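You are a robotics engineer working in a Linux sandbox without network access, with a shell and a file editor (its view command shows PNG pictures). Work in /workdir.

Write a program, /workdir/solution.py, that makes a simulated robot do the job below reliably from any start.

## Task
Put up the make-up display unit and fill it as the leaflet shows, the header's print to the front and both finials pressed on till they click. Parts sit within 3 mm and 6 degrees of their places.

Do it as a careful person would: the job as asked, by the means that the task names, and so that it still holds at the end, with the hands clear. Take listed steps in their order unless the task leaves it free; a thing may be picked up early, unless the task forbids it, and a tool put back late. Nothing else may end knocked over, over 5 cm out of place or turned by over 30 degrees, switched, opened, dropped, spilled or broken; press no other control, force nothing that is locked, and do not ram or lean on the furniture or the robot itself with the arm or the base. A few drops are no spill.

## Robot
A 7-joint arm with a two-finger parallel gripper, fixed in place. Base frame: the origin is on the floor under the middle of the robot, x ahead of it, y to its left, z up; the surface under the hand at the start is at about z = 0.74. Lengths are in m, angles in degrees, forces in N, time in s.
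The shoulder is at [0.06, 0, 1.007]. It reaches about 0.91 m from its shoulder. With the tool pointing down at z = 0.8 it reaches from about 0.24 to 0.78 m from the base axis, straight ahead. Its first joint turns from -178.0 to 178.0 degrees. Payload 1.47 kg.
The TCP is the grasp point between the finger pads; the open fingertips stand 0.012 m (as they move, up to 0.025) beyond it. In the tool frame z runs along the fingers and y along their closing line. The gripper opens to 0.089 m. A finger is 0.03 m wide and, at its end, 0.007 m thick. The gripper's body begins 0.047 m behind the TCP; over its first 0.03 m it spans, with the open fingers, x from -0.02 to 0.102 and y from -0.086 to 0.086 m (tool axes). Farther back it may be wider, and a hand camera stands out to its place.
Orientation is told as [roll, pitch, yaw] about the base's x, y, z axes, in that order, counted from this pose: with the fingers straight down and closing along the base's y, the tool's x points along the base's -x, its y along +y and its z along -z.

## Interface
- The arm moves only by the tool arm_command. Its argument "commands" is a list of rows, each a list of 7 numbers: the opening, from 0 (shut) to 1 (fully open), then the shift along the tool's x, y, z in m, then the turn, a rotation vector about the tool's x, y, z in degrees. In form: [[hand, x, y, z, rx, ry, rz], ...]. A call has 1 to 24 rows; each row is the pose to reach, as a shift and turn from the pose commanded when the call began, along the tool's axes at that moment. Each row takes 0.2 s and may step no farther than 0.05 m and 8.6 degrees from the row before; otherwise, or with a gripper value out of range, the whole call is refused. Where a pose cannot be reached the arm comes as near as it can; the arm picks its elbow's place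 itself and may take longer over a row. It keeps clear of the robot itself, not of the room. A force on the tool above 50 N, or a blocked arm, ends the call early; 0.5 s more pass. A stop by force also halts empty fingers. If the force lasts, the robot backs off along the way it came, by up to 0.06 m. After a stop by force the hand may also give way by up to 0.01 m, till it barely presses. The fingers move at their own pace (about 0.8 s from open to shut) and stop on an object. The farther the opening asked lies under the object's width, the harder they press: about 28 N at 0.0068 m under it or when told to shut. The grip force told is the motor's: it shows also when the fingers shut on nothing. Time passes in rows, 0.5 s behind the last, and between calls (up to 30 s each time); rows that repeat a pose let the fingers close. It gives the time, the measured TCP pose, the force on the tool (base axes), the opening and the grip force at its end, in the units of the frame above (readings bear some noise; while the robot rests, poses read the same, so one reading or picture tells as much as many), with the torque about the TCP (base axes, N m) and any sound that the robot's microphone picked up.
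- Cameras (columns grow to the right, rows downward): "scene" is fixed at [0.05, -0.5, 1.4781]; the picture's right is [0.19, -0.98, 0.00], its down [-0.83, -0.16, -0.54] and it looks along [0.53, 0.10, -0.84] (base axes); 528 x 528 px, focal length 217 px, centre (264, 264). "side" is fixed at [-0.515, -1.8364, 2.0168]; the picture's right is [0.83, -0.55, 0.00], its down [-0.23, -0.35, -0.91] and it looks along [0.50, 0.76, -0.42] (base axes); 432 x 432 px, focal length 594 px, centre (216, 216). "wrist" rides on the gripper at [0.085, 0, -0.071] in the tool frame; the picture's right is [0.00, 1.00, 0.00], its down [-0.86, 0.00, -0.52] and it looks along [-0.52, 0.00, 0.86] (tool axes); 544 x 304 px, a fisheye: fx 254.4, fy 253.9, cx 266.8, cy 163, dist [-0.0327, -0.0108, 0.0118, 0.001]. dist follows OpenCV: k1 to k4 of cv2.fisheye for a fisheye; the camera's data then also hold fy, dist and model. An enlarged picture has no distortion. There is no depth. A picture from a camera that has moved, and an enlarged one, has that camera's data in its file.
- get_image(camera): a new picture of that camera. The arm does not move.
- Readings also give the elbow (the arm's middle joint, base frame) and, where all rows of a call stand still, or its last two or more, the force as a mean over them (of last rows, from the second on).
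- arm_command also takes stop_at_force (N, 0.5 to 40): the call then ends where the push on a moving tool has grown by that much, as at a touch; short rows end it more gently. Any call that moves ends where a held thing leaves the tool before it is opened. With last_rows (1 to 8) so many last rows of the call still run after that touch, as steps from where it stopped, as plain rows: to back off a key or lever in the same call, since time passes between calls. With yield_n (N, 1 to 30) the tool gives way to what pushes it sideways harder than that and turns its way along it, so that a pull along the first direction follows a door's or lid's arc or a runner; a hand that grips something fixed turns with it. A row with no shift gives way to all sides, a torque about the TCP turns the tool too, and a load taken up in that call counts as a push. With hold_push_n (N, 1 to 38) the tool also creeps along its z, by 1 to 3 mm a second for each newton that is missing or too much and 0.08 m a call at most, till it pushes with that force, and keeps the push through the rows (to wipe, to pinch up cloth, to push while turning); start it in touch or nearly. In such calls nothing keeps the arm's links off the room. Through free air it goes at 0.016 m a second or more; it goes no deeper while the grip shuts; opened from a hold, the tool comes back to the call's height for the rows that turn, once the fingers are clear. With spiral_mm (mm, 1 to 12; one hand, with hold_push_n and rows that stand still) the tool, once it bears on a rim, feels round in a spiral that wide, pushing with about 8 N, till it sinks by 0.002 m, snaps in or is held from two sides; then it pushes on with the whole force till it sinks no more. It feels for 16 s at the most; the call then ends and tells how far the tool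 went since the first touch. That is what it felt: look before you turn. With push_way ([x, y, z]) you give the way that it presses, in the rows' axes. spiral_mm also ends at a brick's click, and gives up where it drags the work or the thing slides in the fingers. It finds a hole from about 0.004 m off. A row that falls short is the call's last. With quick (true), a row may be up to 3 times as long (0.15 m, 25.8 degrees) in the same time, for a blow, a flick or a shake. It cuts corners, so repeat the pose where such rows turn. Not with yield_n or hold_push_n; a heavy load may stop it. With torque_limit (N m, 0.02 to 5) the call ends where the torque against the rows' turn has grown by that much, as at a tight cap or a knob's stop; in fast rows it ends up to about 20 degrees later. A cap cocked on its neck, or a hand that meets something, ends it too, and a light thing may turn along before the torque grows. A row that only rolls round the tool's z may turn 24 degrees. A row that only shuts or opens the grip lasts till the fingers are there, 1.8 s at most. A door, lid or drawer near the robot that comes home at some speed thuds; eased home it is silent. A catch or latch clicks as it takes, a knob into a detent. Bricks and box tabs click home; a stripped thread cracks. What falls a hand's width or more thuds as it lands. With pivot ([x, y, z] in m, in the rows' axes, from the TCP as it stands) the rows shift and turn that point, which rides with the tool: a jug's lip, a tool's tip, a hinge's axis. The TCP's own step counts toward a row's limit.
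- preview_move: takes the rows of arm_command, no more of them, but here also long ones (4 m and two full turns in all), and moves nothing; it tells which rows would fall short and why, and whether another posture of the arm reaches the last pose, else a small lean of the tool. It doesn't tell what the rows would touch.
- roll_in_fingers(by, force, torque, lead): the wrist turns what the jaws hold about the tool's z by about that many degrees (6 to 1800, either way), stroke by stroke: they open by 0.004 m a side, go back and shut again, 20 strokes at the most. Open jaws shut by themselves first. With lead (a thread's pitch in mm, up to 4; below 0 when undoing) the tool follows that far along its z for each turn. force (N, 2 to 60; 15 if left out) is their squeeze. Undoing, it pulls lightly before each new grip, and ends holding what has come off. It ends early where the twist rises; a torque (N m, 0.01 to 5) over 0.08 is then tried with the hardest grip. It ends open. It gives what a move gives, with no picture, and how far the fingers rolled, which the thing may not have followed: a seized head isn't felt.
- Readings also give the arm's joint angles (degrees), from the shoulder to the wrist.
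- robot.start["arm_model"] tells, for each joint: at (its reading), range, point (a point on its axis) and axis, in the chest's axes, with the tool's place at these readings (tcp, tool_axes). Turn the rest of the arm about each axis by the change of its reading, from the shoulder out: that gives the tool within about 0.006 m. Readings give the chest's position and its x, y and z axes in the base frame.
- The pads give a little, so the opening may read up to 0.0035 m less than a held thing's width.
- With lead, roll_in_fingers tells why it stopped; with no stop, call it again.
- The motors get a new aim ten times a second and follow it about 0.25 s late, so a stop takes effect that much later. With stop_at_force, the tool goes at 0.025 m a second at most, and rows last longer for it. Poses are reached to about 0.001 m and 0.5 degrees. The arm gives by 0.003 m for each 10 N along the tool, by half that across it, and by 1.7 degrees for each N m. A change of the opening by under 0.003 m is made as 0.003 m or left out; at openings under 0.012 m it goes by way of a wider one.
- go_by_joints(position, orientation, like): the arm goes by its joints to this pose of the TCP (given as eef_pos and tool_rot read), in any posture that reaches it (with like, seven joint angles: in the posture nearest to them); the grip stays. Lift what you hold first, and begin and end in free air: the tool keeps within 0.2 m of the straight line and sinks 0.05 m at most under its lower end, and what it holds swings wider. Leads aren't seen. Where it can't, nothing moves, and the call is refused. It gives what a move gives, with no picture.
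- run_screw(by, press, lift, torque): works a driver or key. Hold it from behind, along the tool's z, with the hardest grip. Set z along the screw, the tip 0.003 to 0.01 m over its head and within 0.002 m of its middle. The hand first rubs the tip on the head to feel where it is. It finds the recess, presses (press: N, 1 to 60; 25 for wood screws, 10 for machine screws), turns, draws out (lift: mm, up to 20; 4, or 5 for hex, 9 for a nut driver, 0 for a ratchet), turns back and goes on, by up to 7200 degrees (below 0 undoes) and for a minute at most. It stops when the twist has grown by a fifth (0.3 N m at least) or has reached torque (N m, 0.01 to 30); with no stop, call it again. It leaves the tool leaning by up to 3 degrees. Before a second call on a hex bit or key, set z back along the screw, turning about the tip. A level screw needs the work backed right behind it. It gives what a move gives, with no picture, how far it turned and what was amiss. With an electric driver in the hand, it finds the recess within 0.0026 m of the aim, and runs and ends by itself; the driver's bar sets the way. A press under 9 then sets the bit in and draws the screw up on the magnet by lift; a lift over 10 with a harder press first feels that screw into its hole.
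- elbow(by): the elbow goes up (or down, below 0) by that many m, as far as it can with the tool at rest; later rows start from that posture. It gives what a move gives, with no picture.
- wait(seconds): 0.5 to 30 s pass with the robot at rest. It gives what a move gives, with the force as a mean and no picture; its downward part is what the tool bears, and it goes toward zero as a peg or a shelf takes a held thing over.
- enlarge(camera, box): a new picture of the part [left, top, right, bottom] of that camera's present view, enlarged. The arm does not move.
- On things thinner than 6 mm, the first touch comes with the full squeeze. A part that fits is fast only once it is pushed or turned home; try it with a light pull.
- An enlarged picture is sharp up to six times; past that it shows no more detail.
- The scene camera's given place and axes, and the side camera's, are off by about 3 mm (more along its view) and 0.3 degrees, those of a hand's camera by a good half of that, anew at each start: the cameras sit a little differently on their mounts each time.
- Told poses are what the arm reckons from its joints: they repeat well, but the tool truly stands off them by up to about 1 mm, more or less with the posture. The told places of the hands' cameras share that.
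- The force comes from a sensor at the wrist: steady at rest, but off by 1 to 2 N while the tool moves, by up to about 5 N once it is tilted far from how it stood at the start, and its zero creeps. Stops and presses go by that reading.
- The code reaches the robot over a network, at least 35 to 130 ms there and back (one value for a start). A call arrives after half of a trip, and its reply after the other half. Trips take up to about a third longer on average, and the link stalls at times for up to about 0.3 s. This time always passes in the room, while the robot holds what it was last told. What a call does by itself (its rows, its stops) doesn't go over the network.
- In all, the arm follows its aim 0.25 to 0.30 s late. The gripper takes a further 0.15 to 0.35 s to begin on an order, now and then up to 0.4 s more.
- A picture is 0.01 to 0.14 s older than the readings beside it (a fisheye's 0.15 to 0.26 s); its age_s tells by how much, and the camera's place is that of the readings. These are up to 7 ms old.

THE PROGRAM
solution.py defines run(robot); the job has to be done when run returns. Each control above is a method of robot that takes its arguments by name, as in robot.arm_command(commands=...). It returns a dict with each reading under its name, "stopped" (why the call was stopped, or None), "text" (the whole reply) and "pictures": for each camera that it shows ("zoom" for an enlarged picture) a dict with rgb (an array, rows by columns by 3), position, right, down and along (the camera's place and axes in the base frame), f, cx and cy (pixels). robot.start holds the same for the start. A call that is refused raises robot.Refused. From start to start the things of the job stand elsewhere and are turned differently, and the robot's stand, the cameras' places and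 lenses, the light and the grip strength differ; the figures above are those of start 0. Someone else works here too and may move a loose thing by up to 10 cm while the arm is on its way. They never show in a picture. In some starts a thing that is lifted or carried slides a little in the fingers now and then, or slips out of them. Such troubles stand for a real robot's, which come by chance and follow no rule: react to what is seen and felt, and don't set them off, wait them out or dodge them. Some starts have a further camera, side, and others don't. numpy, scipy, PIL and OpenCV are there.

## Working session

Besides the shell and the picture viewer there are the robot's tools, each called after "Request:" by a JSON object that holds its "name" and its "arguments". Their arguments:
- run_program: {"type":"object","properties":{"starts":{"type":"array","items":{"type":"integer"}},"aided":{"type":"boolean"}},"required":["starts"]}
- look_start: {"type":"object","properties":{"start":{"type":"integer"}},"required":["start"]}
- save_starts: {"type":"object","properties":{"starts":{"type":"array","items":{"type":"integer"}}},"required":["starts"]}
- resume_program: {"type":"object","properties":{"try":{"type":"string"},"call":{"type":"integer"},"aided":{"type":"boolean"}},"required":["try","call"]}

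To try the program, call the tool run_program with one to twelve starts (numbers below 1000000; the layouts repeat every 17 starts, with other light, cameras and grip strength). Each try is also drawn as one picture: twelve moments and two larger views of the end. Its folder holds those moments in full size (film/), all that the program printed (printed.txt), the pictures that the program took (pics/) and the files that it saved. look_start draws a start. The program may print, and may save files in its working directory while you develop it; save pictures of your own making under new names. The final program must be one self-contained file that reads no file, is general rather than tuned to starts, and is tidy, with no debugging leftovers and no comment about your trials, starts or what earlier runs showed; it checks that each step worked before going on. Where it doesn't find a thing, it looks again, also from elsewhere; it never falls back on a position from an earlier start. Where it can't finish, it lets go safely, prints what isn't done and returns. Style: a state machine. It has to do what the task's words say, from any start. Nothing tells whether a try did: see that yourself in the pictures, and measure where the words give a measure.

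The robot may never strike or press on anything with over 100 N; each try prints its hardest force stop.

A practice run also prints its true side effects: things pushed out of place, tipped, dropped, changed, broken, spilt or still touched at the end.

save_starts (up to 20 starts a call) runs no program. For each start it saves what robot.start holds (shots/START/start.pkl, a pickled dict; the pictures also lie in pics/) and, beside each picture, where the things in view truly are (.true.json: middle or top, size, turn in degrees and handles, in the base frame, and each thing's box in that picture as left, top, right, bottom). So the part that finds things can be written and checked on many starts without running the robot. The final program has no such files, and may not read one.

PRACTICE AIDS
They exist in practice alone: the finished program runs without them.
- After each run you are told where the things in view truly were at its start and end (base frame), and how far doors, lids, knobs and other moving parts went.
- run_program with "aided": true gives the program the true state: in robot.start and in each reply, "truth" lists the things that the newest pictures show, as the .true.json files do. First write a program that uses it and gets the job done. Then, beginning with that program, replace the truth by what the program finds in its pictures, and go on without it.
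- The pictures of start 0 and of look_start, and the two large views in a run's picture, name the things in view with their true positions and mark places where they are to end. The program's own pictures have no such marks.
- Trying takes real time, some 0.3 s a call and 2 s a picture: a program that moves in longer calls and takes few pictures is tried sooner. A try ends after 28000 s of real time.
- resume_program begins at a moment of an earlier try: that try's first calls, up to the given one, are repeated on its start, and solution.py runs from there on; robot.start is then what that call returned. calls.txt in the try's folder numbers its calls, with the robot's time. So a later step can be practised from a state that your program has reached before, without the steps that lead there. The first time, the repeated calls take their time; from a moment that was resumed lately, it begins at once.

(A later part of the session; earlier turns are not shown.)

```bash
cd /workdir && cat src/55_plan.py
```

```text
# ------------------------------------------------------------ planning grasps

# A way to take a kind of thing (mm): the bearing of the closing line and the width along it, the heights
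# between which the pads bear, how far under the top the fingertips may end, shifts to the side, how far the
# fingers reach past the line that they bear on, their most lean, and the roll after which all this holds.
Purchase = namedtuple("Purchase", "bearing width span depths offsets overs lean roll",
                      defaults=((0,), (15.5, 11, 7, 4), 180, 0))
PURCHASES = {
    "rail": [Purchase(90, 35, (0, 31), (13, 18), (0, -15, 15, -30, 30), (15.5,), 30)],
    "lipstick": [Purchase(0, 19, (35, 73), (14, 24, 32, 40)), Purchase(0, 18.5, (1, 33), (50, 62, 72))],
    "bottle": [Purchase(0, 22.6, (60, 86), (16, 25, 33)), Purchase(0, 29, (3, 53), (55, 65, 75))],
    "pot": [Purchase(0, 37, (1, 24), (10, 12, 18, 25, 30))],
    "post": [Purchase(90, 18, (0, 134), (24, 36, 55)), Purchase(0, 22, (0, 134), (24, 36, 55))],
    "header": [Purchase(b, 4, (0, 99), (22, 32), (0, -20, 20, -40, 40), (15.5,), 30) for b in (90, 270)],
    "finial": [Purchase(0, 24.7, (0.5, 14.3), (15, 17.5, 23.5, 28))],
}
# Less sure ones, for things that have fallen awkwardly.
MAKESHIFTS = {
    "rail": [Purchase(b, width, (0, 31), (13, 18), (0, -30, 30, -55, 55, -75, 75), (15.5,), lean, roll)
             for b, width, lean, roll in ((90, 35, 180, 0), (90, 32, 90, 90), (270, 32, 90, 90))],
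    "lipstick": [Purchase(0, 19, (35, 73), (14, 24, 40), (-6, 6), (4,)),
                 Purchase(0, 18.5, (1, 33), (62, 72), (-6, 6), (4,)),
                 *(Purchase(b, 74, (1, 18), (7, 14), lean=30, roll=90) for b in (90, 270))],
    "pot": [Purchase(0, 37, (1, 24), (6,)), *(Purchase(b, 25, (3, 34), (14, 24), lean=0, roll=90) for b in (90, 270))],
    "post": [Purchase(b, width, (0, 134), (24, 55, 90, 120), (-6, 0, 6), (4,)) for b, width in ((90, 18), (0, 22))],
    "finial": [Purchase(0, 24.7, (0.5, 14.3), (11,)),
               *(Purchase(b, 20.5, (5, 20), (12, 17), lean=0, roll=90) for b in (90, 270))],
}
PAD_HALF, PAD_LENGTH = 13.5 * MM, 35 * MM
SLACK_OPENING = 9 * MM  # how much wider than the thing the fingers open
LOOK_HEIGHT = 0.045
STEADY_LEAN = 30  # a part goes into its seat only if the fingers lean on it no more than this
ROOMY, FAIR = 8.0, 2.0  # marks of moves
OPEN_ROOM = [(14, -3), (30, -25), (50, -50)]  # around a thing that lies in the open: to the side and underneath

Hold = namedtuple("Hold", "grip width lean cost")  # grip: the tool's pose in the thing's axes
Move = namedtuple("Move", "thing hold pick place seat mark")  # without a seat the thing is only set down


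def opening_for(hold):
    return max(hold.width + SLACK_OPENING, 15 * MM)


def hand_around(hold):
    return hand_points(opening_for(hold), hold.width)


@lru_cache(maxsize=None)
def holds(kind, makeshift):
    """All the ways to have a kind of thing between the pads."""
    shape, found = SHAPES[kind], []
    for way in PURCHASES[kind] + MAKESHIFTS.get(kind, []) * makeshift:
        hand, tip = surface(hand_shape(way.width * MM)), fingertip(way.width * MM)
        needed = np.where(hand[:, 2] < tip - PAD_LENGTH - 5 * MM, 5 * MM, -MM)
        rolled = pose(shape.middle) @ turn(way.roll * X)
        half = apply(inverse(rolled), shape.corners)[:, 2].max()
        top = rolled @ pose(half * Z) @ turn((way.bearing - 90) * Z) @ FINGERS_DOWN
        for lean, over, depth, offset in product(range(-way.lean, way.lean + 1, 15), way.overs, way.depths, way.offsets):
            cos, sin = np.abs(heading(lean)[:2])
            fingertips = np.array([offset + np.copysign(1, lean) * (over - 15.5 * cos), 0, depth - 15.5 * sin]) * MM
            grip = top @ pose(fingertips) @ turn(lean * Y) @ pose(-tip * Z)
            axis = apply(top, np.outer(2 * half - np.arange(*way.span) * MM, Z) + offset * MM * X)
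            x, _, z = apply(inverse(grip), axis).T
            contact = axis[(np.abs(x) < PAD_HALF) & (z < tip) & (z > tip - PAD_LENGTH)]
            sure = len(contact) >= 7 and abs(lean) <= 150 and (lean or over == 15.5)
            if (sure or makeshift and len(contact) >= 4) and (shape.distance(apply(grip, hand)) > needed).all():
                lever = np.linalg.norm((contact.mean(0) - shape.middle) * [1, 1, sin])
                cost = 12 / min(len(contact), 24) + lever / (0.01 if offset else 0.02) + (not sure) * (15.5 - over) / 5
                found.append(Hold(grip, way.width * MM, round(angle_between(grip[:3, 2], -Z)), cost))
    return found


def touching(lean):
    """The tool's pose when the shut fingertips bear on the origin; leaning ones do so with their edge."""
    return FINGERS_DOWN @ turn(lean * Y) @ pose([np.sign(lean) * (PAD_HALF - 3 * MM), 0, -fingertip(0)])


def approach(tool, height):
    """The tool's pose this far back on its way down, which runs between the fingers' faces."""
    closing = tool[..., :3, 1]
    return shifted(tool, height * unit(Z - closing[..., 2:] * closing))


def marks(tools, points, carried, relief):
    """How good these poses are for the hand, and the points that it carries, to come down to; -inf if it can't."""
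    out = np.full(len(tools), -np.inf)
    lean, slope = angle_between(tools[:, :3, 2], -Z), np.abs(angle_between(tools[:, :3, 1], Z) - 90)
    index = np.flatnonzero((lean < 95) & (slope < 47))
    if not len(index):
        return out
    index = index[reachable(tools[index], 1)]
    out[index] = np.minimum(relief.grade(tools[index], points),
                            relief.grade(approach(tools[index], 0.02), points[::3]))
    index = np.flatnonzero(np.isfinite(out))
    if not len(index):
        return out
    sight = np.linspace(place_of(CAMERA_MOUNT), carried.mean(0), 40)[:-8]
    out[index] -= 1.5 * (relief.lack(tools[index], sight, [(7, -10)])[0] > 0)
    rise = relief.lack(tools[index], np.vstack([points[::3], carried]), TRAVEL_ROOM[-1:])[0]
    raised = approach(tools[index], np.maximum(rise, LOOK_HEIGHT)[:, None])
    out[index[~reachable(drawn_in(raised), 0.5)]] = -np.inf
    angles, stretch, _ = posture(tools)
    return (out - lean / 20 - slope / 8 - (np.abs(angles[:, 6]) / 110) ** 2
            - np.maximum(stretch - 0.6, 0) * 20 - np.maximum(np.abs(angles[:, 4]) - 45, 0) / 30)


def best_pose(frames, hold, shape, relief):
    """The best of the tool poses that have this hold on a thing at one of the frames, and its mark."""
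    tools = frames @ hold.grip
    grades = marks(tools, hand_around(hold), apply(inverse(hold.grip), surface(shape)[::3]), relief)
    return tools[grades.argmax()], grades.max()


def picks(thing, relief, most_lean, makeshift=False):
    """(mark, hold, tool pose) for each hold that can be had on the thing as it is."""
    frame = thing.pose
    if not thing.shape.symmetry and thing.tilt > 1:
        frame = turned_like(thing.shape, frame, pose(axes=np.column_stack(
            [level := unit(np.cross(Z, frame[:3, 2])), np.cross(frame[:3, 2], level), frame[:3, 2]])))
    found = []
    for hold in holds(thing.kind, makeshift):
        if hold.lean <= most_lean:
            tool, mark = best_pose(frame @ equal_turns(thing.shape), hold, thing.shape, relief)
            if np.isfinite(mark):
                found.append((mark - hold.cost, hold, tool))
    return found


def best_move(thing, options, frames, relief, seat=None):
    """The best way to take the thing by one of the options to one of the frames; or None."""
    best = None
    for mark, hold, pick in sorted(options, key=lambda option: -option[0]) if len(frames) else ():
        if best and mark + sum(grade[2] for grade in GRADES) < best.mark:
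            break
        place, more = best_pose(frames, hold, thing.shape, relief)
        if np.isfinite(more) and (best is None or mark + more > best.mark):
            best = Move(thing, hold, pick, place, seat, mark + more)
    return best


def out_of_ease(spots):
    """How far spots lie from the ring in which the hand can lean every way."""
    return np.maximum(np.abs(np.linalg.norm(spots[..., :2] - SHOULDER[:2], axis=-1) - 0.51) - 0.07, 0)


def free_spots(scene, relief, near, radius, count=6):
    """Flat places on the table or a mat with much room around them."""
    coarse, every = relief.grown(4)[::5, ::5], 5 * CELL
    spots = np.dstack([np.moveaxis(np.indices(coarse.shape), 0, -1) * every + MAP[0], coarse])
    inside = ((spots[..., :2] > scene.table[0] + 0.03) & (spots[..., :2] < scene.table[1] - 0.03)).all(-1)
    low = coarse < TABLE_Z + (MAT_TOP + 2) * MM
    even = cv2.morphologyEx(coarse, cv2.MORPH_GRADIENT, np.ones((3, 3))) < 2 * MM
    flat = ndimage.distance_transform_edt(inside & low & even) * every > min(radius, 0.03) + 0.012
    flat &= out_of_ease(spots) < 0.12
    worth = (np.minimum(ndimage.distance_transform_edt(low) * every, 0.09) - 0.5 * out_of_ease(spots)
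             - 0.1 * np.linalg.norm(spots - near, axis=-1))
    spots, worth, picked = spots[flat], worth[flat], []
    while len(picked) < count and len(spots):
        picked.append(spots[worth.argmax()])
        far = np.linalg.norm(spots - picked[-1], axis=1) > 0.08
        spots, worth = spots[far], worth[far]
    return np.reshape(picked, (-1, 3))


def resting_poses(shape, spots, stances, relief):
    """The poses in which a shape has room to rest in one of the stances, with its middle over one of the spots."""
    frames = stances @ pose(-shape.middle)
    frames[:, 2, 3] -= lowest(shape, frames)
    frames = (pose(spots)[:, None] @ frames).reshape(-1, 4, 4)
    return frames[relief.lack(frames, surface(shape), [(7, -2)])[0] < 0]


def is_blocked(scene, thing, seat):
    """Whether another thing lies over a seat."""
    relief = Relief(scene, thing.name, "base", *(carrier.name for carrier in scene.carriers(seat)))
    return relief.lack(scene.seat_pose(seat)[None], surface(thing.shape), [(0, -5)]).max() > 0


def after(move):
    return move.thing.at(move.place @ inverse(move.hold.grip))


def plan_seating(scene, thing, seat):
    if is_blocked(scene, thing, seat):
        return None
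    relief = Relief(scene, thing.name)
    options = [(mark - hold.lean / 10, hold, pick)
               for mark, hold, pick in picks(thing, relief, 90 if thing.kind == "finial" else STEADY_LEAN)]
    return best_move(thing, options, scene.seat_pose(seat) @ equal_turns(thing.shape), relief, seat)


def plan_standing(scene, thing, makeshift):
    """The move that stands a thing on a free spot."""
    relief, shape = Relief(scene, thing.name), thing.shape
    spots = free_spots(scene, relief, thing.middle, np.hypot(*shape.corners.T[:2]).max())
    frames = resting_poses(shape, spots, turn(np.arange(0, 360, 20)[:, None] * Z), relief)
    return best_move(thing, picks(thing, relief, 90, makeshift), frames, relief)


def plan_laying(scene, thing, makeshift, seat=None):
    """The move that lays a thing down; with a seat, so that it can be stood up or taken there next.

    The rail is set on its end, since it can't be rolled between the pads.
    """
    relief, shape = Relief(scene, thing.name), thing.shape
    options, moves = picks(thing, relief, 180, makeshift), []
    spins = (90, 270) if thing.kind == "rail" else (0, 90, 180, 270)
    spots = free_spots(scene, relief, thing.middle, shape.radius) if options else []
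    for spot, angle in product(spots, (90, -90, 45, -45, 0)):
        stances = turn((bearing(spot - SHOULDER) + angle + 90) * Z) @ turn(90 * X) @ turn(np.outer(spins, Z))
        move = best_move(thing, options, resting_poses(shape, spot[None], stances, relief), relief)
        then = move if not (move and seat) else (plan_standing(scene, after(move), thing.kind == "rail")
                                                 or plan_seating(scene, after(move), seat))
        if then:
            moves.append(move._replace(mark=min(move.mark, then.mark)))
            if moves[-1].mark > 2 * FAIR or len(moves) == 5:
                break
    return max(moves, key=lambda move: move.mark, default=None)


def plan_aside(scene, thing, makeshift):
    return plan_standing(scene, thing, makeshift) or plan_laying(scene, thing, makeshift)


def plan_dragging(scene, thing):
    """The move that draws a thing into the open, under the shut fingertips."""
    relief, shape = Relief(scene, thing.name), thing.shape
    ways = heading(np.arange(0, 360, 5))[:, None] * np.arange(0, 0.12, 0.005)[:, None]
    frames, ends = shifted(thing.pose, ways.reshape(-1, 3)), thing.middle + ways
    core = shape.middle + 0.88 * (surface(shape) - shape.middle)
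    free = relief.lack(frames, core, [(0, -1)]).reshape(ways.shape[:2]) < 0
    free &= ((ends[..., :2] > scene.table[0] + 0.05) & (ends[..., :2] < scene.table[1] - 0.05)).all(-1)
    free[:, 0] = True
    crowding = relief.lack(rested(shape, frames, scene), surface(shape)[::3], OPEN_ROOM).clip(0, 0.03).sum(0)
    costs = crowding.reshape(free.shape) + 0.2 * out_of_ease(ends) + 0.05 * np.linalg.norm(ways, axis=-1)
    costs[~np.logical_and.accumulate(free, axis=1)] = np.inf
    top = pose([*thing.middle[:2], thing.corners[:, 2].max()]) @ turn(np.arange(0, 360, 15)[:, None] * Z)
    tools = np.concatenate([top @ touching(lean) for lean in range(-60, 61, 15)])
    for index in costs.min(1).argsort():
        if costs[index].min() > costs[0, 0] - 3 * MM:
            break
        way = ways[index, costs[index].argmin()]
        grades = np.min([marks(shifted(tools, part * way), hand_points(0.015, 0.0), fingertip(0) * Z[None], relief)
                         for part in (0, 1 / 3, 2 / 3, 1)], axis=0)
        if np.isfinite(grades.max()):
            tool = tools[grades.argmax()]
            return Move(thing, Hold(inverse(thing.pose) @ tool, 0.0, 0, 0), tool, shifted(tool, way), None, grades.max())
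    return None


def plan_pressing(scene, seat):
    """The move that sets the shut fingertips on the top of what sits in a seat."""
    thing = scene.occupant(seat)
    frames = scene.seat_pose(seat) @ equal_turns(thing.shape)
    for lean in (0, 6, -6, 12, -12, 20, -20):
        hold = Hold(pose(thing.shape.height * Z) @ touching(lean), 0.0, lean, 0)
        tool, mark = best_pose(frames, hold, thing.shape, Relief(scene, thing.name))
        if np.isfinite(mark):
            return Move(thing, hold, tool, tool, seat, mark)
    return None
```

```bash
cd /workdir && sed -n 1,260p src/70_job.py
```

```text
# -------------------------------------------------------------------- the job

# Where the camera stands for the survey and what it looks at.
SURVEY = [((0.47, -0.42), (0.51, -0.42)), ((0.42, -0.20), (0.45, -0.20)), ((0.55, -0.05), (0.55, -0.05)),
          ((0.47, 0.00), (0.30, 0.00)), ((0.43, 0.17), (0.45, 0.17)), ((0.47, 0.42), (0.51, 0.40)),
          ((0.66, 0.44), (0.66, 0.36)), ((0.78, 0.14), (0.66, 0.17)), ((0.78, -0.14), (0.62, -0.14)),
          ((0.71, -0.38), (0.61, -0.37))]
SURVEY_HEIGHT, OVER_ALL = 1.15, 1.035
OVER_LOOSE = TABLE_Z + 0.105  # the empty hand passes over loose things wherever they may have been put
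CALIBRATION = [(1.02, -110), (0.93, -110), (0.93, -40), (0.93, 40), (0.93, 110), (1.02, 110)]  # height, twist
SHUT = 0.3 * MM  # what the opening reads at the most with nothing between the fingers
HOVER = 0.005  # of a part's foot over the mouth of its seat
LIGHT_TOUCH, DRAG_FORCE, TOUCH, PRESS_FORCE = 3.0, 4.0, 6.0, 42.0
HOME = 3.5 * MM  # how far over its seat's floor a part may seem to stop
HOPS = (0, 1, -1, 0.5, -0.5, 2, -2, 0, 1.5, -1.5)  # where a corner of the header tries for its groove (mm)
MOST_SETBACKS, MOST_LOOKS, MOST_ALARMS, MOST_TROUBLES = 7, 3, 2, 25


class State(Enum):
    START = auto()
    SURVEY = auto()
    CHOOSE = auto()
    APPROACH = auto()
    DRAG = auto()
    GRASP = auto()
    CARRY = auto()
    ALIGN = auto()
    THREAD = auto()
    INSERT = auto()
    SET_DOWN = auto()
    RELEASE = auto()
    PRESS = auto()
    RECOVER = auto()
    PUT_BACK = auto()
    FINISH = auto()
    DONE = auto()


class Job:
    """Each state has the method of its name, which does its work and gives the next state."""

    def __init__(self, robot):
        self.arm, self.scene = Arm(robot), Scene()
        self.move = None  # what is being done
        self.surveyed = False  # nothing was touched since the last survey
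        self.clicked = set()  # the seats whose finials are fast
        self.setbacks, self.alarms = Counter(), Counter()  # by the things' names
        self.troubles = 0

    def run(self):
        state = State.START
        while state is not State.DONE:
            try:
                state = getattr(self, state.name.lower())()
            except (Trouble, self.arm.robot.Refused) as trouble:
                print(f"{state.name.lower()}: {trouble}")
                self.troubles += 1
                if self.move:
                    self.setbacks[self.move.thing.name] += 1
                state = State.DONE if state is State.FINISH else State.RECOVER

    # ---- states

    def start(self):
        tool = self.arm.tool
        self.arm.rows(shifted(tool, np.outer(np.arange(1, 9) / 8, Z) * max(CLEAR_HEIGHT - tool[2, 3], 0)))
        return State.SURVEY

    def survey(self):
        scene, views = self.scene, []
        for attempt in range(MOST_LOOKS):
            views = views[-2 * len(SURVEY):] + self.look_around(attempt)
            if "base" not in scene.things:
                self.calibrate(views)
            scene.recognise(views)
            if all(self.setbacks[thing.name] >= MOST_SETBACKS for thing in scene.missing()):
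                break
        for thing in scene.missing():
            self.setbacks[thing.name] = MOST_SETBACKS
        self.surveyed = True
        return State.CHOOSE if "base" in scene.things else State.FINISH

    def choose(self):
        scene = self.scene
        for seat in self.unclicked():
            self.move = plan_pressing(scene, seat)
            if self.move and self.setbacks[self.move.thing.name] < MOST_SETBACKS:
                self.surveyed = False
                return State.PRESS
        self.move = None
        empty = [seat for seat in SEATS if not scene.occupant(seat)]
        if any(seat.kind == "header" for seat in empty):  # the finials would shut its grooves
            empty = [seat for seat in empty if seat.kind != "finial"]
        placed = [scene.occupant(seat) for seat in SEATS]
        loose = [t for t in scene.besides()
                 if t.kind in PURCHASES and t not in placed and self.setbacks[t.name] < MOST_SETBACKS]
        for step in sorted({seat.step for seat in empty}):
            pairs = [(thing, seat) for seat in empty if seat.step == step and scene.carriers(seat)
                     for thing in loose if (thing.kind, thing.paint) == (seat.kind, seat.paint)]
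            self.move = self.plan(pairs, loose)
            if self.move:
                self.surveyed = False
                return State.APPROACH
            if pairs and not self.surveyed:
                return State.SURVEY
        return State.FINISH if self.surveyed else State.SURVEY

    def approach(self):
        arm, move = self.arm, self.move
        if arm.drift > WOUND_UP:
            self.fly_anew(self.survey_poses(0)[2])
        self.travel(approach(move.pick, LOOK_HEIGHT), opening_for(move.hold))
        self.watch(0.4)
        for _ in range(MOST_LOOKS):
            old = self.scene.things[move.thing.name]
            thing = self.locate(old, arm.close_view(old.corners, 25), loose=True)
            if abs(thing.tilt - old.tilt) > 4 or apart(old.pose, thing.pose)[1] > 15:
                self.setbacks[thing.name] += 1
                return State.CHOOSE
            self.move = move = move._replace(thing=thing, pick=thing.pose @ inverse(old.pose) @ move.pick)
            height = arm.tool[2, 3] - move.pick[2, 3]
            if height < 2 * LOOK_HEIGHT and apart(old.pose, thing.pose)[0] < 3 * MM:
                break
            self.check_room(move.pick)
            arm.go(approach(move.pick, height), approach(move.pick, LOOK_HEIGHT), step=0.03, rest=2)
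        return State.GRASP if move.hold.width else State.DRAG

    def drag(self):
        """Draws a thing that can't be taken where it lies into the open."""
        arm, (thing, _, pick, place, *_) = self.arm, self.move
        self.setbacks[thing.name] += 1
        arm.open_to(0)
        arm.go(approach(pick, arm.tool[2, 3] - pick[2, 3]), approach(pick, 2 * HOME), step=0.02)
        if not arm.feel([approach(pick, -3 * HOME)], LIGHT_TOUCH, 0.0015):
            raise Trouble(f"the fingertips didn't meet the {thing.name}")
        arm.wipe(place_of(place) - place_of(pick), DRAG_FORCE)
        arm.go(shifted(arm.tool, (pick[2, 3] + 0.02 - arm.tool[2, 3]) * Z), step=0.012)
        return State.SURVEY

    def grasp(self):
        arm, (thing, hold, pick, *_) = self.arm, self.move
        top = thing.corners[:, 2].max() - pick[2, 3] + fingertip(arm.opening)
        above = approach(pick, min(top + 0.012, arm.tool[2, 3] - pick[2, 3]))
        arm.go(approach(pick, arm.tool[2, 3] - pick[2, 3]), above, step=0.02)
        if arm.feel([above, pick], TOUCH, 0.005):
            raise Trouble(f"the hand met something on its way down to the {thing.name}")
        off = inverse(pick) @ arm.tool
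        arm.open_to(0)
        if not self.has(hold):
            arm.open_to(opening_for(hold))
            raise Trouble(f"the fingers didn't close on the {thing.name}")
        arm.grip = hold.grip @ pose(place_of(off) * [1, 0, 1]) @ turn(turn_of(off) * Y)
        del self.scene.things[thing.name]
        return State.CARRY

    def carry(self):
        arm, seat = self.arm, self.move.seat
        arm.go(shifted(arm.tool, 0.025 * Z), step=0.008)
        self.check_hold()
        self.travel(shifted(self.goal(), ((seat.depth if seat else 0) + HOVER) * Z))
        self.watch(0.2)
        return State.ALIGN if seat else State.SET_DOWN

    def align(self):
        arm, seat = self.arm, self.move.seat
        for look in range(2 * MOST_LOOKS):
            if not self.look_at_seat() and look == 1:
                arm.go(shifted(arm.tool, LOOK_HEIGHT * Z), step=0.012, rest=2)
                self.look_at_seat()
            hover = shifted(self.goal(), (seat.depth + HOVER) * Z)
            distance, angle = apart(self.held.pose, arm.within_reach(hover) @ inverse(arm.grip))
            if distance < 1.5 * MM and angle < 0.7:
                return State.THREAD if seat.kind == "header" else State.INSERT
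            self.check_room(self.goal())
            arm.go(shifted(hover, max(arm.tool[2, 3] - hover[2, 3], HOVER) * Z), step=0.012)
            if arm.feel([hover], TOUCH, 0.005, rest=2):
                arm.go(shifted(arm.tool, 0.02 * Z), step=0.012, rest=2)
        raise Trouble(f"the {self.move.thing.name} didn't come to rest over its seat")

    def thread(self):
        """Leads the header's corners into the grooves one after the other.

        The posts rock in their sockets and would follow a corner that rubs on
        them, so a corner that doesn't go in is lifted before it tries again.
        """
        arm, half = self.arm, self.move.thing.shape.halves[0, 0]
        mouth = shifted(self.seat_pose(), self.move.seat.depth * Z)
        side = np.sign(mouth[:3, 0] @ (SHOULDER - posture(arm.tool).wrist))

        def tool_at(outward, first, second):
            """From how far the first corner is pushed outward, and each corner's (across, up), in mm."""
            corner, other = np.array([side * half, 0, 0]), np.array([-side * half, 0, 0])
            shift, reach = np.array([side * outward, *first]) * MM, np.array([side * outward, *second]) * MM
            tilt = swing(other - corner, other + reach - corner - shift)
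            return mouth @ shifted(turned_about(np.eye(4), corner, tilt), shift) @ arm.grip

        def lower(high, low):
            for hop in HOPS:
                arm.go(high(hop), step=0.004)
                if not arm.feel([low(hop)], LIGHT_TOUCH, 0.0012):
                    return hop
                arm.go(high(hop), step=0.004)
            raise Trouble("the header doesn't find the grooves")

        found = lower(lambda hop: tool_at(-2.5, (hop, 4), (0, 17)), lambda hop: tool_at(-2.5, (hop, -8), (0, 5)))
        lower(lambda hop: tool_at(1.5, (found, -8), (hop, 5)), lambda hop: tool_at(1.5, (found, -8), (hop, -8)))
        return State.INSERT

    def insert(self):
        arm, seat, goal = self.arm, self.move.seat, self.goal()
        height, clicks = arm.tool[2, 3] - goal[2, 3], arm.clicks
        arm.feel([shifted(goal, (height - MM) * Z), shifted(goal, -HOME * Z)], TOUCH, 0.002)
        if arm.tool[2, 3] - goal[2, 3] > HOME:
            arm.worm_down(12)
        if arm.clicks > clicks:
            self.clicked.add(seat.name)
        if arm.tool[2, 3] - goal[2, 3] < HOME:
            return State.RELEASE
        self.setbacks[self.move.thing.name] += 1
        arm.go(shifted(arm.tool, (goal[2, 3] + seat.depth + 2 * HOVER - arm.tool[2, 3]) * Z), step=0.008, rest=2)
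        if self.setbacks[self.move.thing.name] % 3 == 0:
            raise Trouble(f"the {self.move.thing.name} doesn't go into its seat")
        return State.ALIGN

    def set_down(self):
        arm = self.arm
        self.look_at_held(arm.close_view(self.held.corners))
        goal = self.goal()
        self.check_room(goal)
        arm.go(shifted(goal, (arm.tool[2, 3] - goal[2, 3]) * Z), step=0.02)
        touched = (arm.feel([shifted(goal, 8 * MM * Z)], TOUCH, 0.005)
                   or arm.feel([shifted(goal, -4 * MM * Z)], LIGHT_TOUCH, 0.0015))
        if not touched or arm.tool[2, 3] - goal[2, 3] > 4 * MM:
            raise Trouble(f"the {self.move.thing.name} didn't meet the ground where it should")
        return State.RELEASE

    def release(self):
        arm, move = self.arm, self.move
        self.check_hold()
        self.scene.put(self.held)
        arm.grip = None
        arm.open_to(opening_for(move.hold))
        thing = self.scene.things[move.thing.name]
        rise = thing.corners[:, 2].max() - arm.tool[2, 3] + fingertip(arm.opening) + 0.015
        arm.go(shifted(arm.tool, max(rise, 0.03) * Z), step=0.012, rest=2)
        self.locate(thing, arm.close_view(thing.corners, 25), [self.seat_pose()] if move.seat else [], loose=True)
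        if not (move.seat and self.scene.occupant(move.seat)):
            self.setbacks[thing.name] += 1
        return State.CHOOSE

    def press(self):
        """Presses a finial on with the tips of the shut fingers."""
        arm, (thing, hold, _, tool, seat, _) = self.arm, self.move
        self.travel(shifted(tool, 0.02 * Z), 0.035)
        for post in self.scene.carriers(seat):
            self.locate(post, arm.close_view(post.corners))
        tool = self.seat_pose() @ hold.grip
        arm.open_to(0)
```

```bash
cd /workdir && sed -n 260,510p src/70_job.py; cat /tmp/p4.py
```

```text
        arm.open_to(0)
        arm.go(shifted(tool, 0.02 * Z), shifted(tool, 2 * HOME * Z), step=0.008)
        if arm.press(PRESS_FORCE):
            self.clicked.add(seat.name)
        else:
            self.setbacks[thing.name] += 2
        arm.go(shifted(tool, 0.03 * Z), step=0.008)
        return State.CHOOSE

    def recover(self):
        if self.arm.grip is not None:
            self.arm.open_to(0)
            if self.arm.width > SHUT:
                return State.PUT_BACK
        self.arm.grip = self.move = None
        return State.SURVEY if self.troubles < MOST_TROUBLES else State.FINISH

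    def put_back(self):
        """Returns the held thing to where it was taken; if that fails, it is lowered where it is."""
        arm, move = self.arm, self.move
        try:
            self.travel(shifted(move.pick, 0.03 * Z))
            self.look_at_held(arm.close_view(self.held.corners))
            back = move.pick @ inverse(move.hold.grip) @ arm.grip
            arm.go(shifted(back, (arm.tool[2, 3] - back[2, 3]) * Z), shifted(back, 0.03 * Z), step=0.02)
        except (Trouble, arm.robot.Refused) as trouble:
            print(f"put_back: {trouble}")
        if arm.width > SHUT:
            arm.feel([shifted(arm.tool, (TABLE_Z - self.held.corners[:, 2].min() - HOME) * Z)], LIGHT_TOUCH, 0.002)
            self.scene.put(self.held)
        arm.grip = None
        arm.open_to(max(arm.width, move.hold.width) + SLACK_OPENING)
        return State.RECOVER

    def finish(self):
        undone = [seat.name for seat in SEATS if "base" not in self.scene.things or not self.scene.occupant(seat)]
        undone += [f"{seat.name} (no click)" for seat in self.unclicked()] if "base" in self.scene.things else []
        print("Not in place: " + ", ".join(undone) if undone else "The display unit is up and filled.")
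        self.fly(self.survey_poses(0)[2])
        return State.DONE

    # ---- planning

    def plan(self, pairs, loose):
        """The next move for these things and seats: one that gets a thing on, else one that makes room for that."""
        for makeshift in (False, True):
            for scene in self.scene.doubted(dict(pairs)):
                if move := self.plan_onward(scene, pairs, makeshift):
                    return move
            hindrances = [other for pair in pairs for other in self.hindrances(scene, pair, loose, makeshift)]
            moves = (plan_aside(s, other, makeshift) for other in hindrances for s in self.scene.doubted([other]))
            if move := next(filter(None, moves), None):
                return move
        stuck = (thing for thing in [*dict(pairs), *hindrances] if not plan_aside(scene, thing, True))
        return next(filter(None, (plan_dragging(self.scene, thing) for thing in stuck if thing.kind != "header")), None)

    def plan_onward(self, scene, pairs, makeshift):
        """The best move into a seat, else a step on the way to one."""
        moves = []
        for thing, seat in pairs:
            moves += filter(None, [plan_seating(scene, thing, seat)])
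            if moves and moves[-1].mark > ROOMY:
                break
        things = {thing: seat for thing, seat in pairs if thing.kind != "header"}
        if all(move.mark < FAIR - 2 * self.setbacks[move.thing.name] for move in moves):
            standing = filter(None, (plan_standing(scene, thing, makeshift) for thing in things))
            moves += [move for move in standing if move.thing.tilt > 10 or plan_seating(scene, after(move), things[move.thing])]
        moves = moves or [move for thing in things if thing.tilt > 10 and (move := plan_laying(scene, thing, makeshift, things[thing]))]
        return max(moves, key=lambda move: move.mark + 3 * (move.seat is not None), default=None)

    def hindrances(self, scene, pair, loose, makeshift):
        """The loose things that keep a thing from getting on toward its seat."""
        thing, seat = pair
        ends = np.array([thing.middle, place_of(scene.seat_pose(seat))])
        gaps = {other: np.linalg.norm(ends - other.middle, axis=1).min() - other.shape.radius - thing.shape.radius
                for other in loose if other is not thing and other.kind != "header"}
        near = sorted((other for other in gaps if gaps[other] < 0.07), key=gaps.get)
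        if not (near and self.plan_onward(scene.without(*near), [pair], makeshift)):
            return []
        return [other for other in near if self.plan_onward(scene.without(other), [pair], makeshift)] or near

    def unclicked(self):
        return [seat for seat in SEATS
                if seat.kind == "finial" and self.scene.occupant(seat) and seat.name not in self.clicked]

    def seat_pose(self):
        move = self.move
        frame = self.scene.seat_pose(move.seat)
        if frame is None:
            raise Trouble(f"what carries the {move.seat.name} isn't in place")
        return turned_like(move.thing.shape, frame, after(move).pose)

    def goal(self):
        """The tool's pose when the held thing is where it is going. A slight tilt is left as it is."""
        move = self.move
        frame = self.seat_pose() if move.seat else after(move).pose
        tilt = swing(frame[:3, 2], self.held.pose[:3, 2])
        if np.linalg.norm(tilt) < 0.6 and apart(frame, self.held.pose)[0] < 0.12:
            frame = pose(place_of(frame), (turn(tilt) @ frame)[:3, :3])
        return frame @ self.arm.grip

    def check_room(self, tool):
        relief = Relief(self.scene.with_heap_lower(HEAP_DOUBTS[-1]), self.move.thing.name)
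        if relief.lack(tool[None], hand_around(self.move.hold), [(0, 0)]).max() > 0:
            raise Trouble(f"there is no room for the hand at the {self.move.thing.name}")

    # ---- moving

    @property
    def held(self):
        return self.move.thing.at(self.arm.tool @ inverse(self.arm.grip))

    def has(self, hold):
        return max(hold.width - 4.5 * MM, SHUT) < self.arm.width < hold.width + 3 * MM

    def check_hold(self):
        if not self.has(self.move.hold):
            raise Trouble(f"the {self.move.thing.name} slipped out of the fingers")

    def travel(self, goal, opening=None):
        """Takes the hand, and what it holds, over everything to a pose straight above the goal."""
        arm = self.arm
        points = hand_points(round(arm.width, 3), round(arm.width if opening is None else opening, 3))
        if arm.grip is not None:
            points = np.vstack([points, apply(inverse(arm.grip), surface(self.move.thing.shape))])
        path = Relief(self.scene).route(arm.tool, goal, points[::2], OVER_LOOSE if arm.grip is None else TABLE_Z)
        if path is None:
            raise Trouble("the arm has no free way there")
        if apart(arm.tool, path[0])[0] > 0.005:
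            arm.go(path[0], step=0.03)
        arm.keep_elbow_up()
        arm.opening = arm.opening if opening is None else opening
        arm.go(*path[1:], rest=2)

    def fly(self, goal):
        """Takes the empty hand to a pose high over the table."""
        arm = self.arm
        if arm.tool[2, 3] > OVER_ALL and arm.width > 0.08 and arm.jump(goal):
            return
        try:
            self.travel(goal, FULL_OPENING)
        except Trouble:
            if not self.fly_anew(goal):
                raise

    def fly_anew(self, goal):
        """The same from any posture, which is put right on the way; tells whether it could."""
        self.arm.withdraw()
        self.arm.open_to(FULL_OPENING)
        return self.arm.tool[2, 3] > OVER_ALL and self.arm.jump(goal)

    # ---- looking

    @staticmethod
    def survey_poses(attempt):
        """Later attempts look from a little to the side."""
        aside = 0.05 * (0, 1, -1)[attempt]
        poses = [looking([x - abs(aside) * (x > 0.6), y + aside, SURVEY_HEIGHT], [*target, TABLE_Z + 0.02],
                         0.3 * bearing(np.array([x, y]))) for (x, y), target in SURVEY]
        return [p for p in poses if reachable(p)]

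    def look_around(self, attempt):
        poses, views = self.survey_poses(attempt), []
        first = int(apart(self.arm.tool, np.array(poses))[0].argmin())
        for tool in poses[first:] + poses[:first]:
            self.fly(tool)
            views += [self.arm.wide_view(), self.arm.close_view()]
        return views

    def calibrate(self, views):
        """Finds the base and, from pictures of it, the camera's true place on the hand."""
        arm, base = self.arm, self.scene.find_base(views)
        if base:
            close = []
            for height, twist in CALIBRATION:
                place = np.r_[base.middle[:2], height]
                self.travel(shifted(leaning(np.zeros(3), bearing(place - SHOULDER) + 180 + twist), place))
                close.append(arm.close_view(base.corners))
            base, arm.mount = calibrate(base, close, arm.mount)
            self.scene.put(base)
            for view in views:
                view.mount_at(arm.mount)

    def watch(self, radius):
        """Checks that the things in sight around the hand still are where they were."""
        view = self.arm.wide_view()
        colours = [Colours(view, self.scene.grey)]
        for thing in self.scene.besides():
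            if (thing.kind in ("leaflet", "header") or self.alarms[thing.name] >= MOST_ALARMS
                    or np.linalg.norm(thing.middle - place_of(view.tool)) > radius):
                continue
            others = self.hiding(thing)
            share, seen = paint_seen(thing, colours, others)
            if seen > 0.15 and share < 0.12:
                result = fit(thing, [view], others, 0.002, (1, 1, 1, 1, 1, 1))
                if result.amount > 15 and result.share < GOOD_FIT:
                    self.alarms[thing.name] += 1
                    raise Trouble(f"the {thing.name} isn't where it was")

    def hiding(self, thing):
        """All that may stand between the camera and a thing."""
        return [t for t in self.scene.besides() + ([] if self.arm.grip is None else [self.held]) if t.name != thing.name]

    def locate(self, thing, view, alternatives=(), loose=False):
        """Brings a thing's pose up to date from a close picture, unless that shows too little of it."""
        others, results = self.hiding(thing), []
        for frame, reach in product([thing.pose, *alternatives], (0.002, 0.005)):
            flat = thing.at(frame).tilt < 1.5
            results.append(fit(thing.at(levelled(frame) if flat else frame), [view], others, reach,
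                               (3, 3, 0.5, 0.2, 0.2, 3) if flat else (3, 3, 1, 2, 2, 3)))
        result = first_or_better(results)
        if results[0].amount < IN_SIGHT:
            return thing
        if loose and thing.kind != "header" and not convincing(result, CLEAR_FIT):
            result = reconsider(result, [Colours(view, self.scene.grey)], others, self.scene)
            result = result._replace(thing=self.scene.settled(result.thing, [view]))
        if not convincing(result, SURE_FIT if loose else GOOD_FIT):
            raise Trouble(f"the {thing.name} isn't where it was")
        self.scene.put(result.thing)
        return result.thing

    def look_at_held(self, view):
        """Brings the grip up to date; tells whether the picture allowed that."""
        self.check_hold()
        thing = self.move.thing.at(view.tool @ inverse(self.arm.grip))
        result = fit_held(thing, view, self.hiding(thing))
        if result:
            self.arm.grip = inverse(result.thing.pose) @ view.tool
        return result is not None

    def look_at_seat(self):
        """Sees the held part and what carries its seat in the same picture.

        The header hides the posts.
        """
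        seat, held = self.move.seat, self.held
        mouth = held.at(shifted(self.goal() @ inverse(self.arm.grip), seat.depth * Z))
        view = self.arm.close_view(np.vstack([held.corners, mouth.corners]), 20)
        seen = self.look_at_held(view)
        for carrier in self.scene.carriers(seat) if seat.kind != "header" else ():
            self.locate(carrier, view)
        return seen


def run(robot):
    Job(robot).run()
exec(open('/workdir/dev/common.py').read())
PIN=Shape('pin',1.5,0); PIN.cylinder(6,(POST_TOP,PIN_TOP),'brass',bevel=1.2,foot=0); PIN.done()
def flip(t): return t.at(turned_about(t.pose,apply(t.pose,t.shape.solids[0].centre[None])[0],180*t.pose[:3,0]))
def pin(t,views,others):
    r=fit(Thing('pin',PIN,t.pose),views,others+[t],MM,(0.3,)*6); return '%.2f/%.0f'%(r.share,r.amount)
run='024_start40'
def cmpv(tag,t,views,others):
    a,b=(fit(x,views,others,0.002,(2,2,2,2,2,2)) for x in (t,flip(t)))
    print(tag,'merit wrong %.1f right %.1f'%(edge_merit(a),edge_merit(b)),'pin wrong',pin(a.thing,views,others),'right',pin(b.thing,views,others))
for n,pat in ((1,'0811'),(2,'0866'),(3,'0908')):
    views,d=load_run_survey(run,n); sc,d=load_snap(run,pat+'_choose'); t=sc.things['right post']; vs=[v for v in views if v.fisheye is None and v.shows(t.middle,0.07)]
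    for v in vs: register(v,sc.besides('leaflet','right post'))
    cmpv('survey',t,vs,sc.besides(t.name))
zs=load_pics(run)
for pat in ('0774_drag','0816_grasp','0871_grasp','0913_grasp'):
    sc,d=load_snap(run,pat); t=sc.things['right post']
    vs=[load_view(f,d['width'],d['mount']) for f in zs]; v=min(vs,key=lambda v:apart(v.tool,d['tool'])[0]); cmpv(pat,t,[v],sc.besides(t.name))
```

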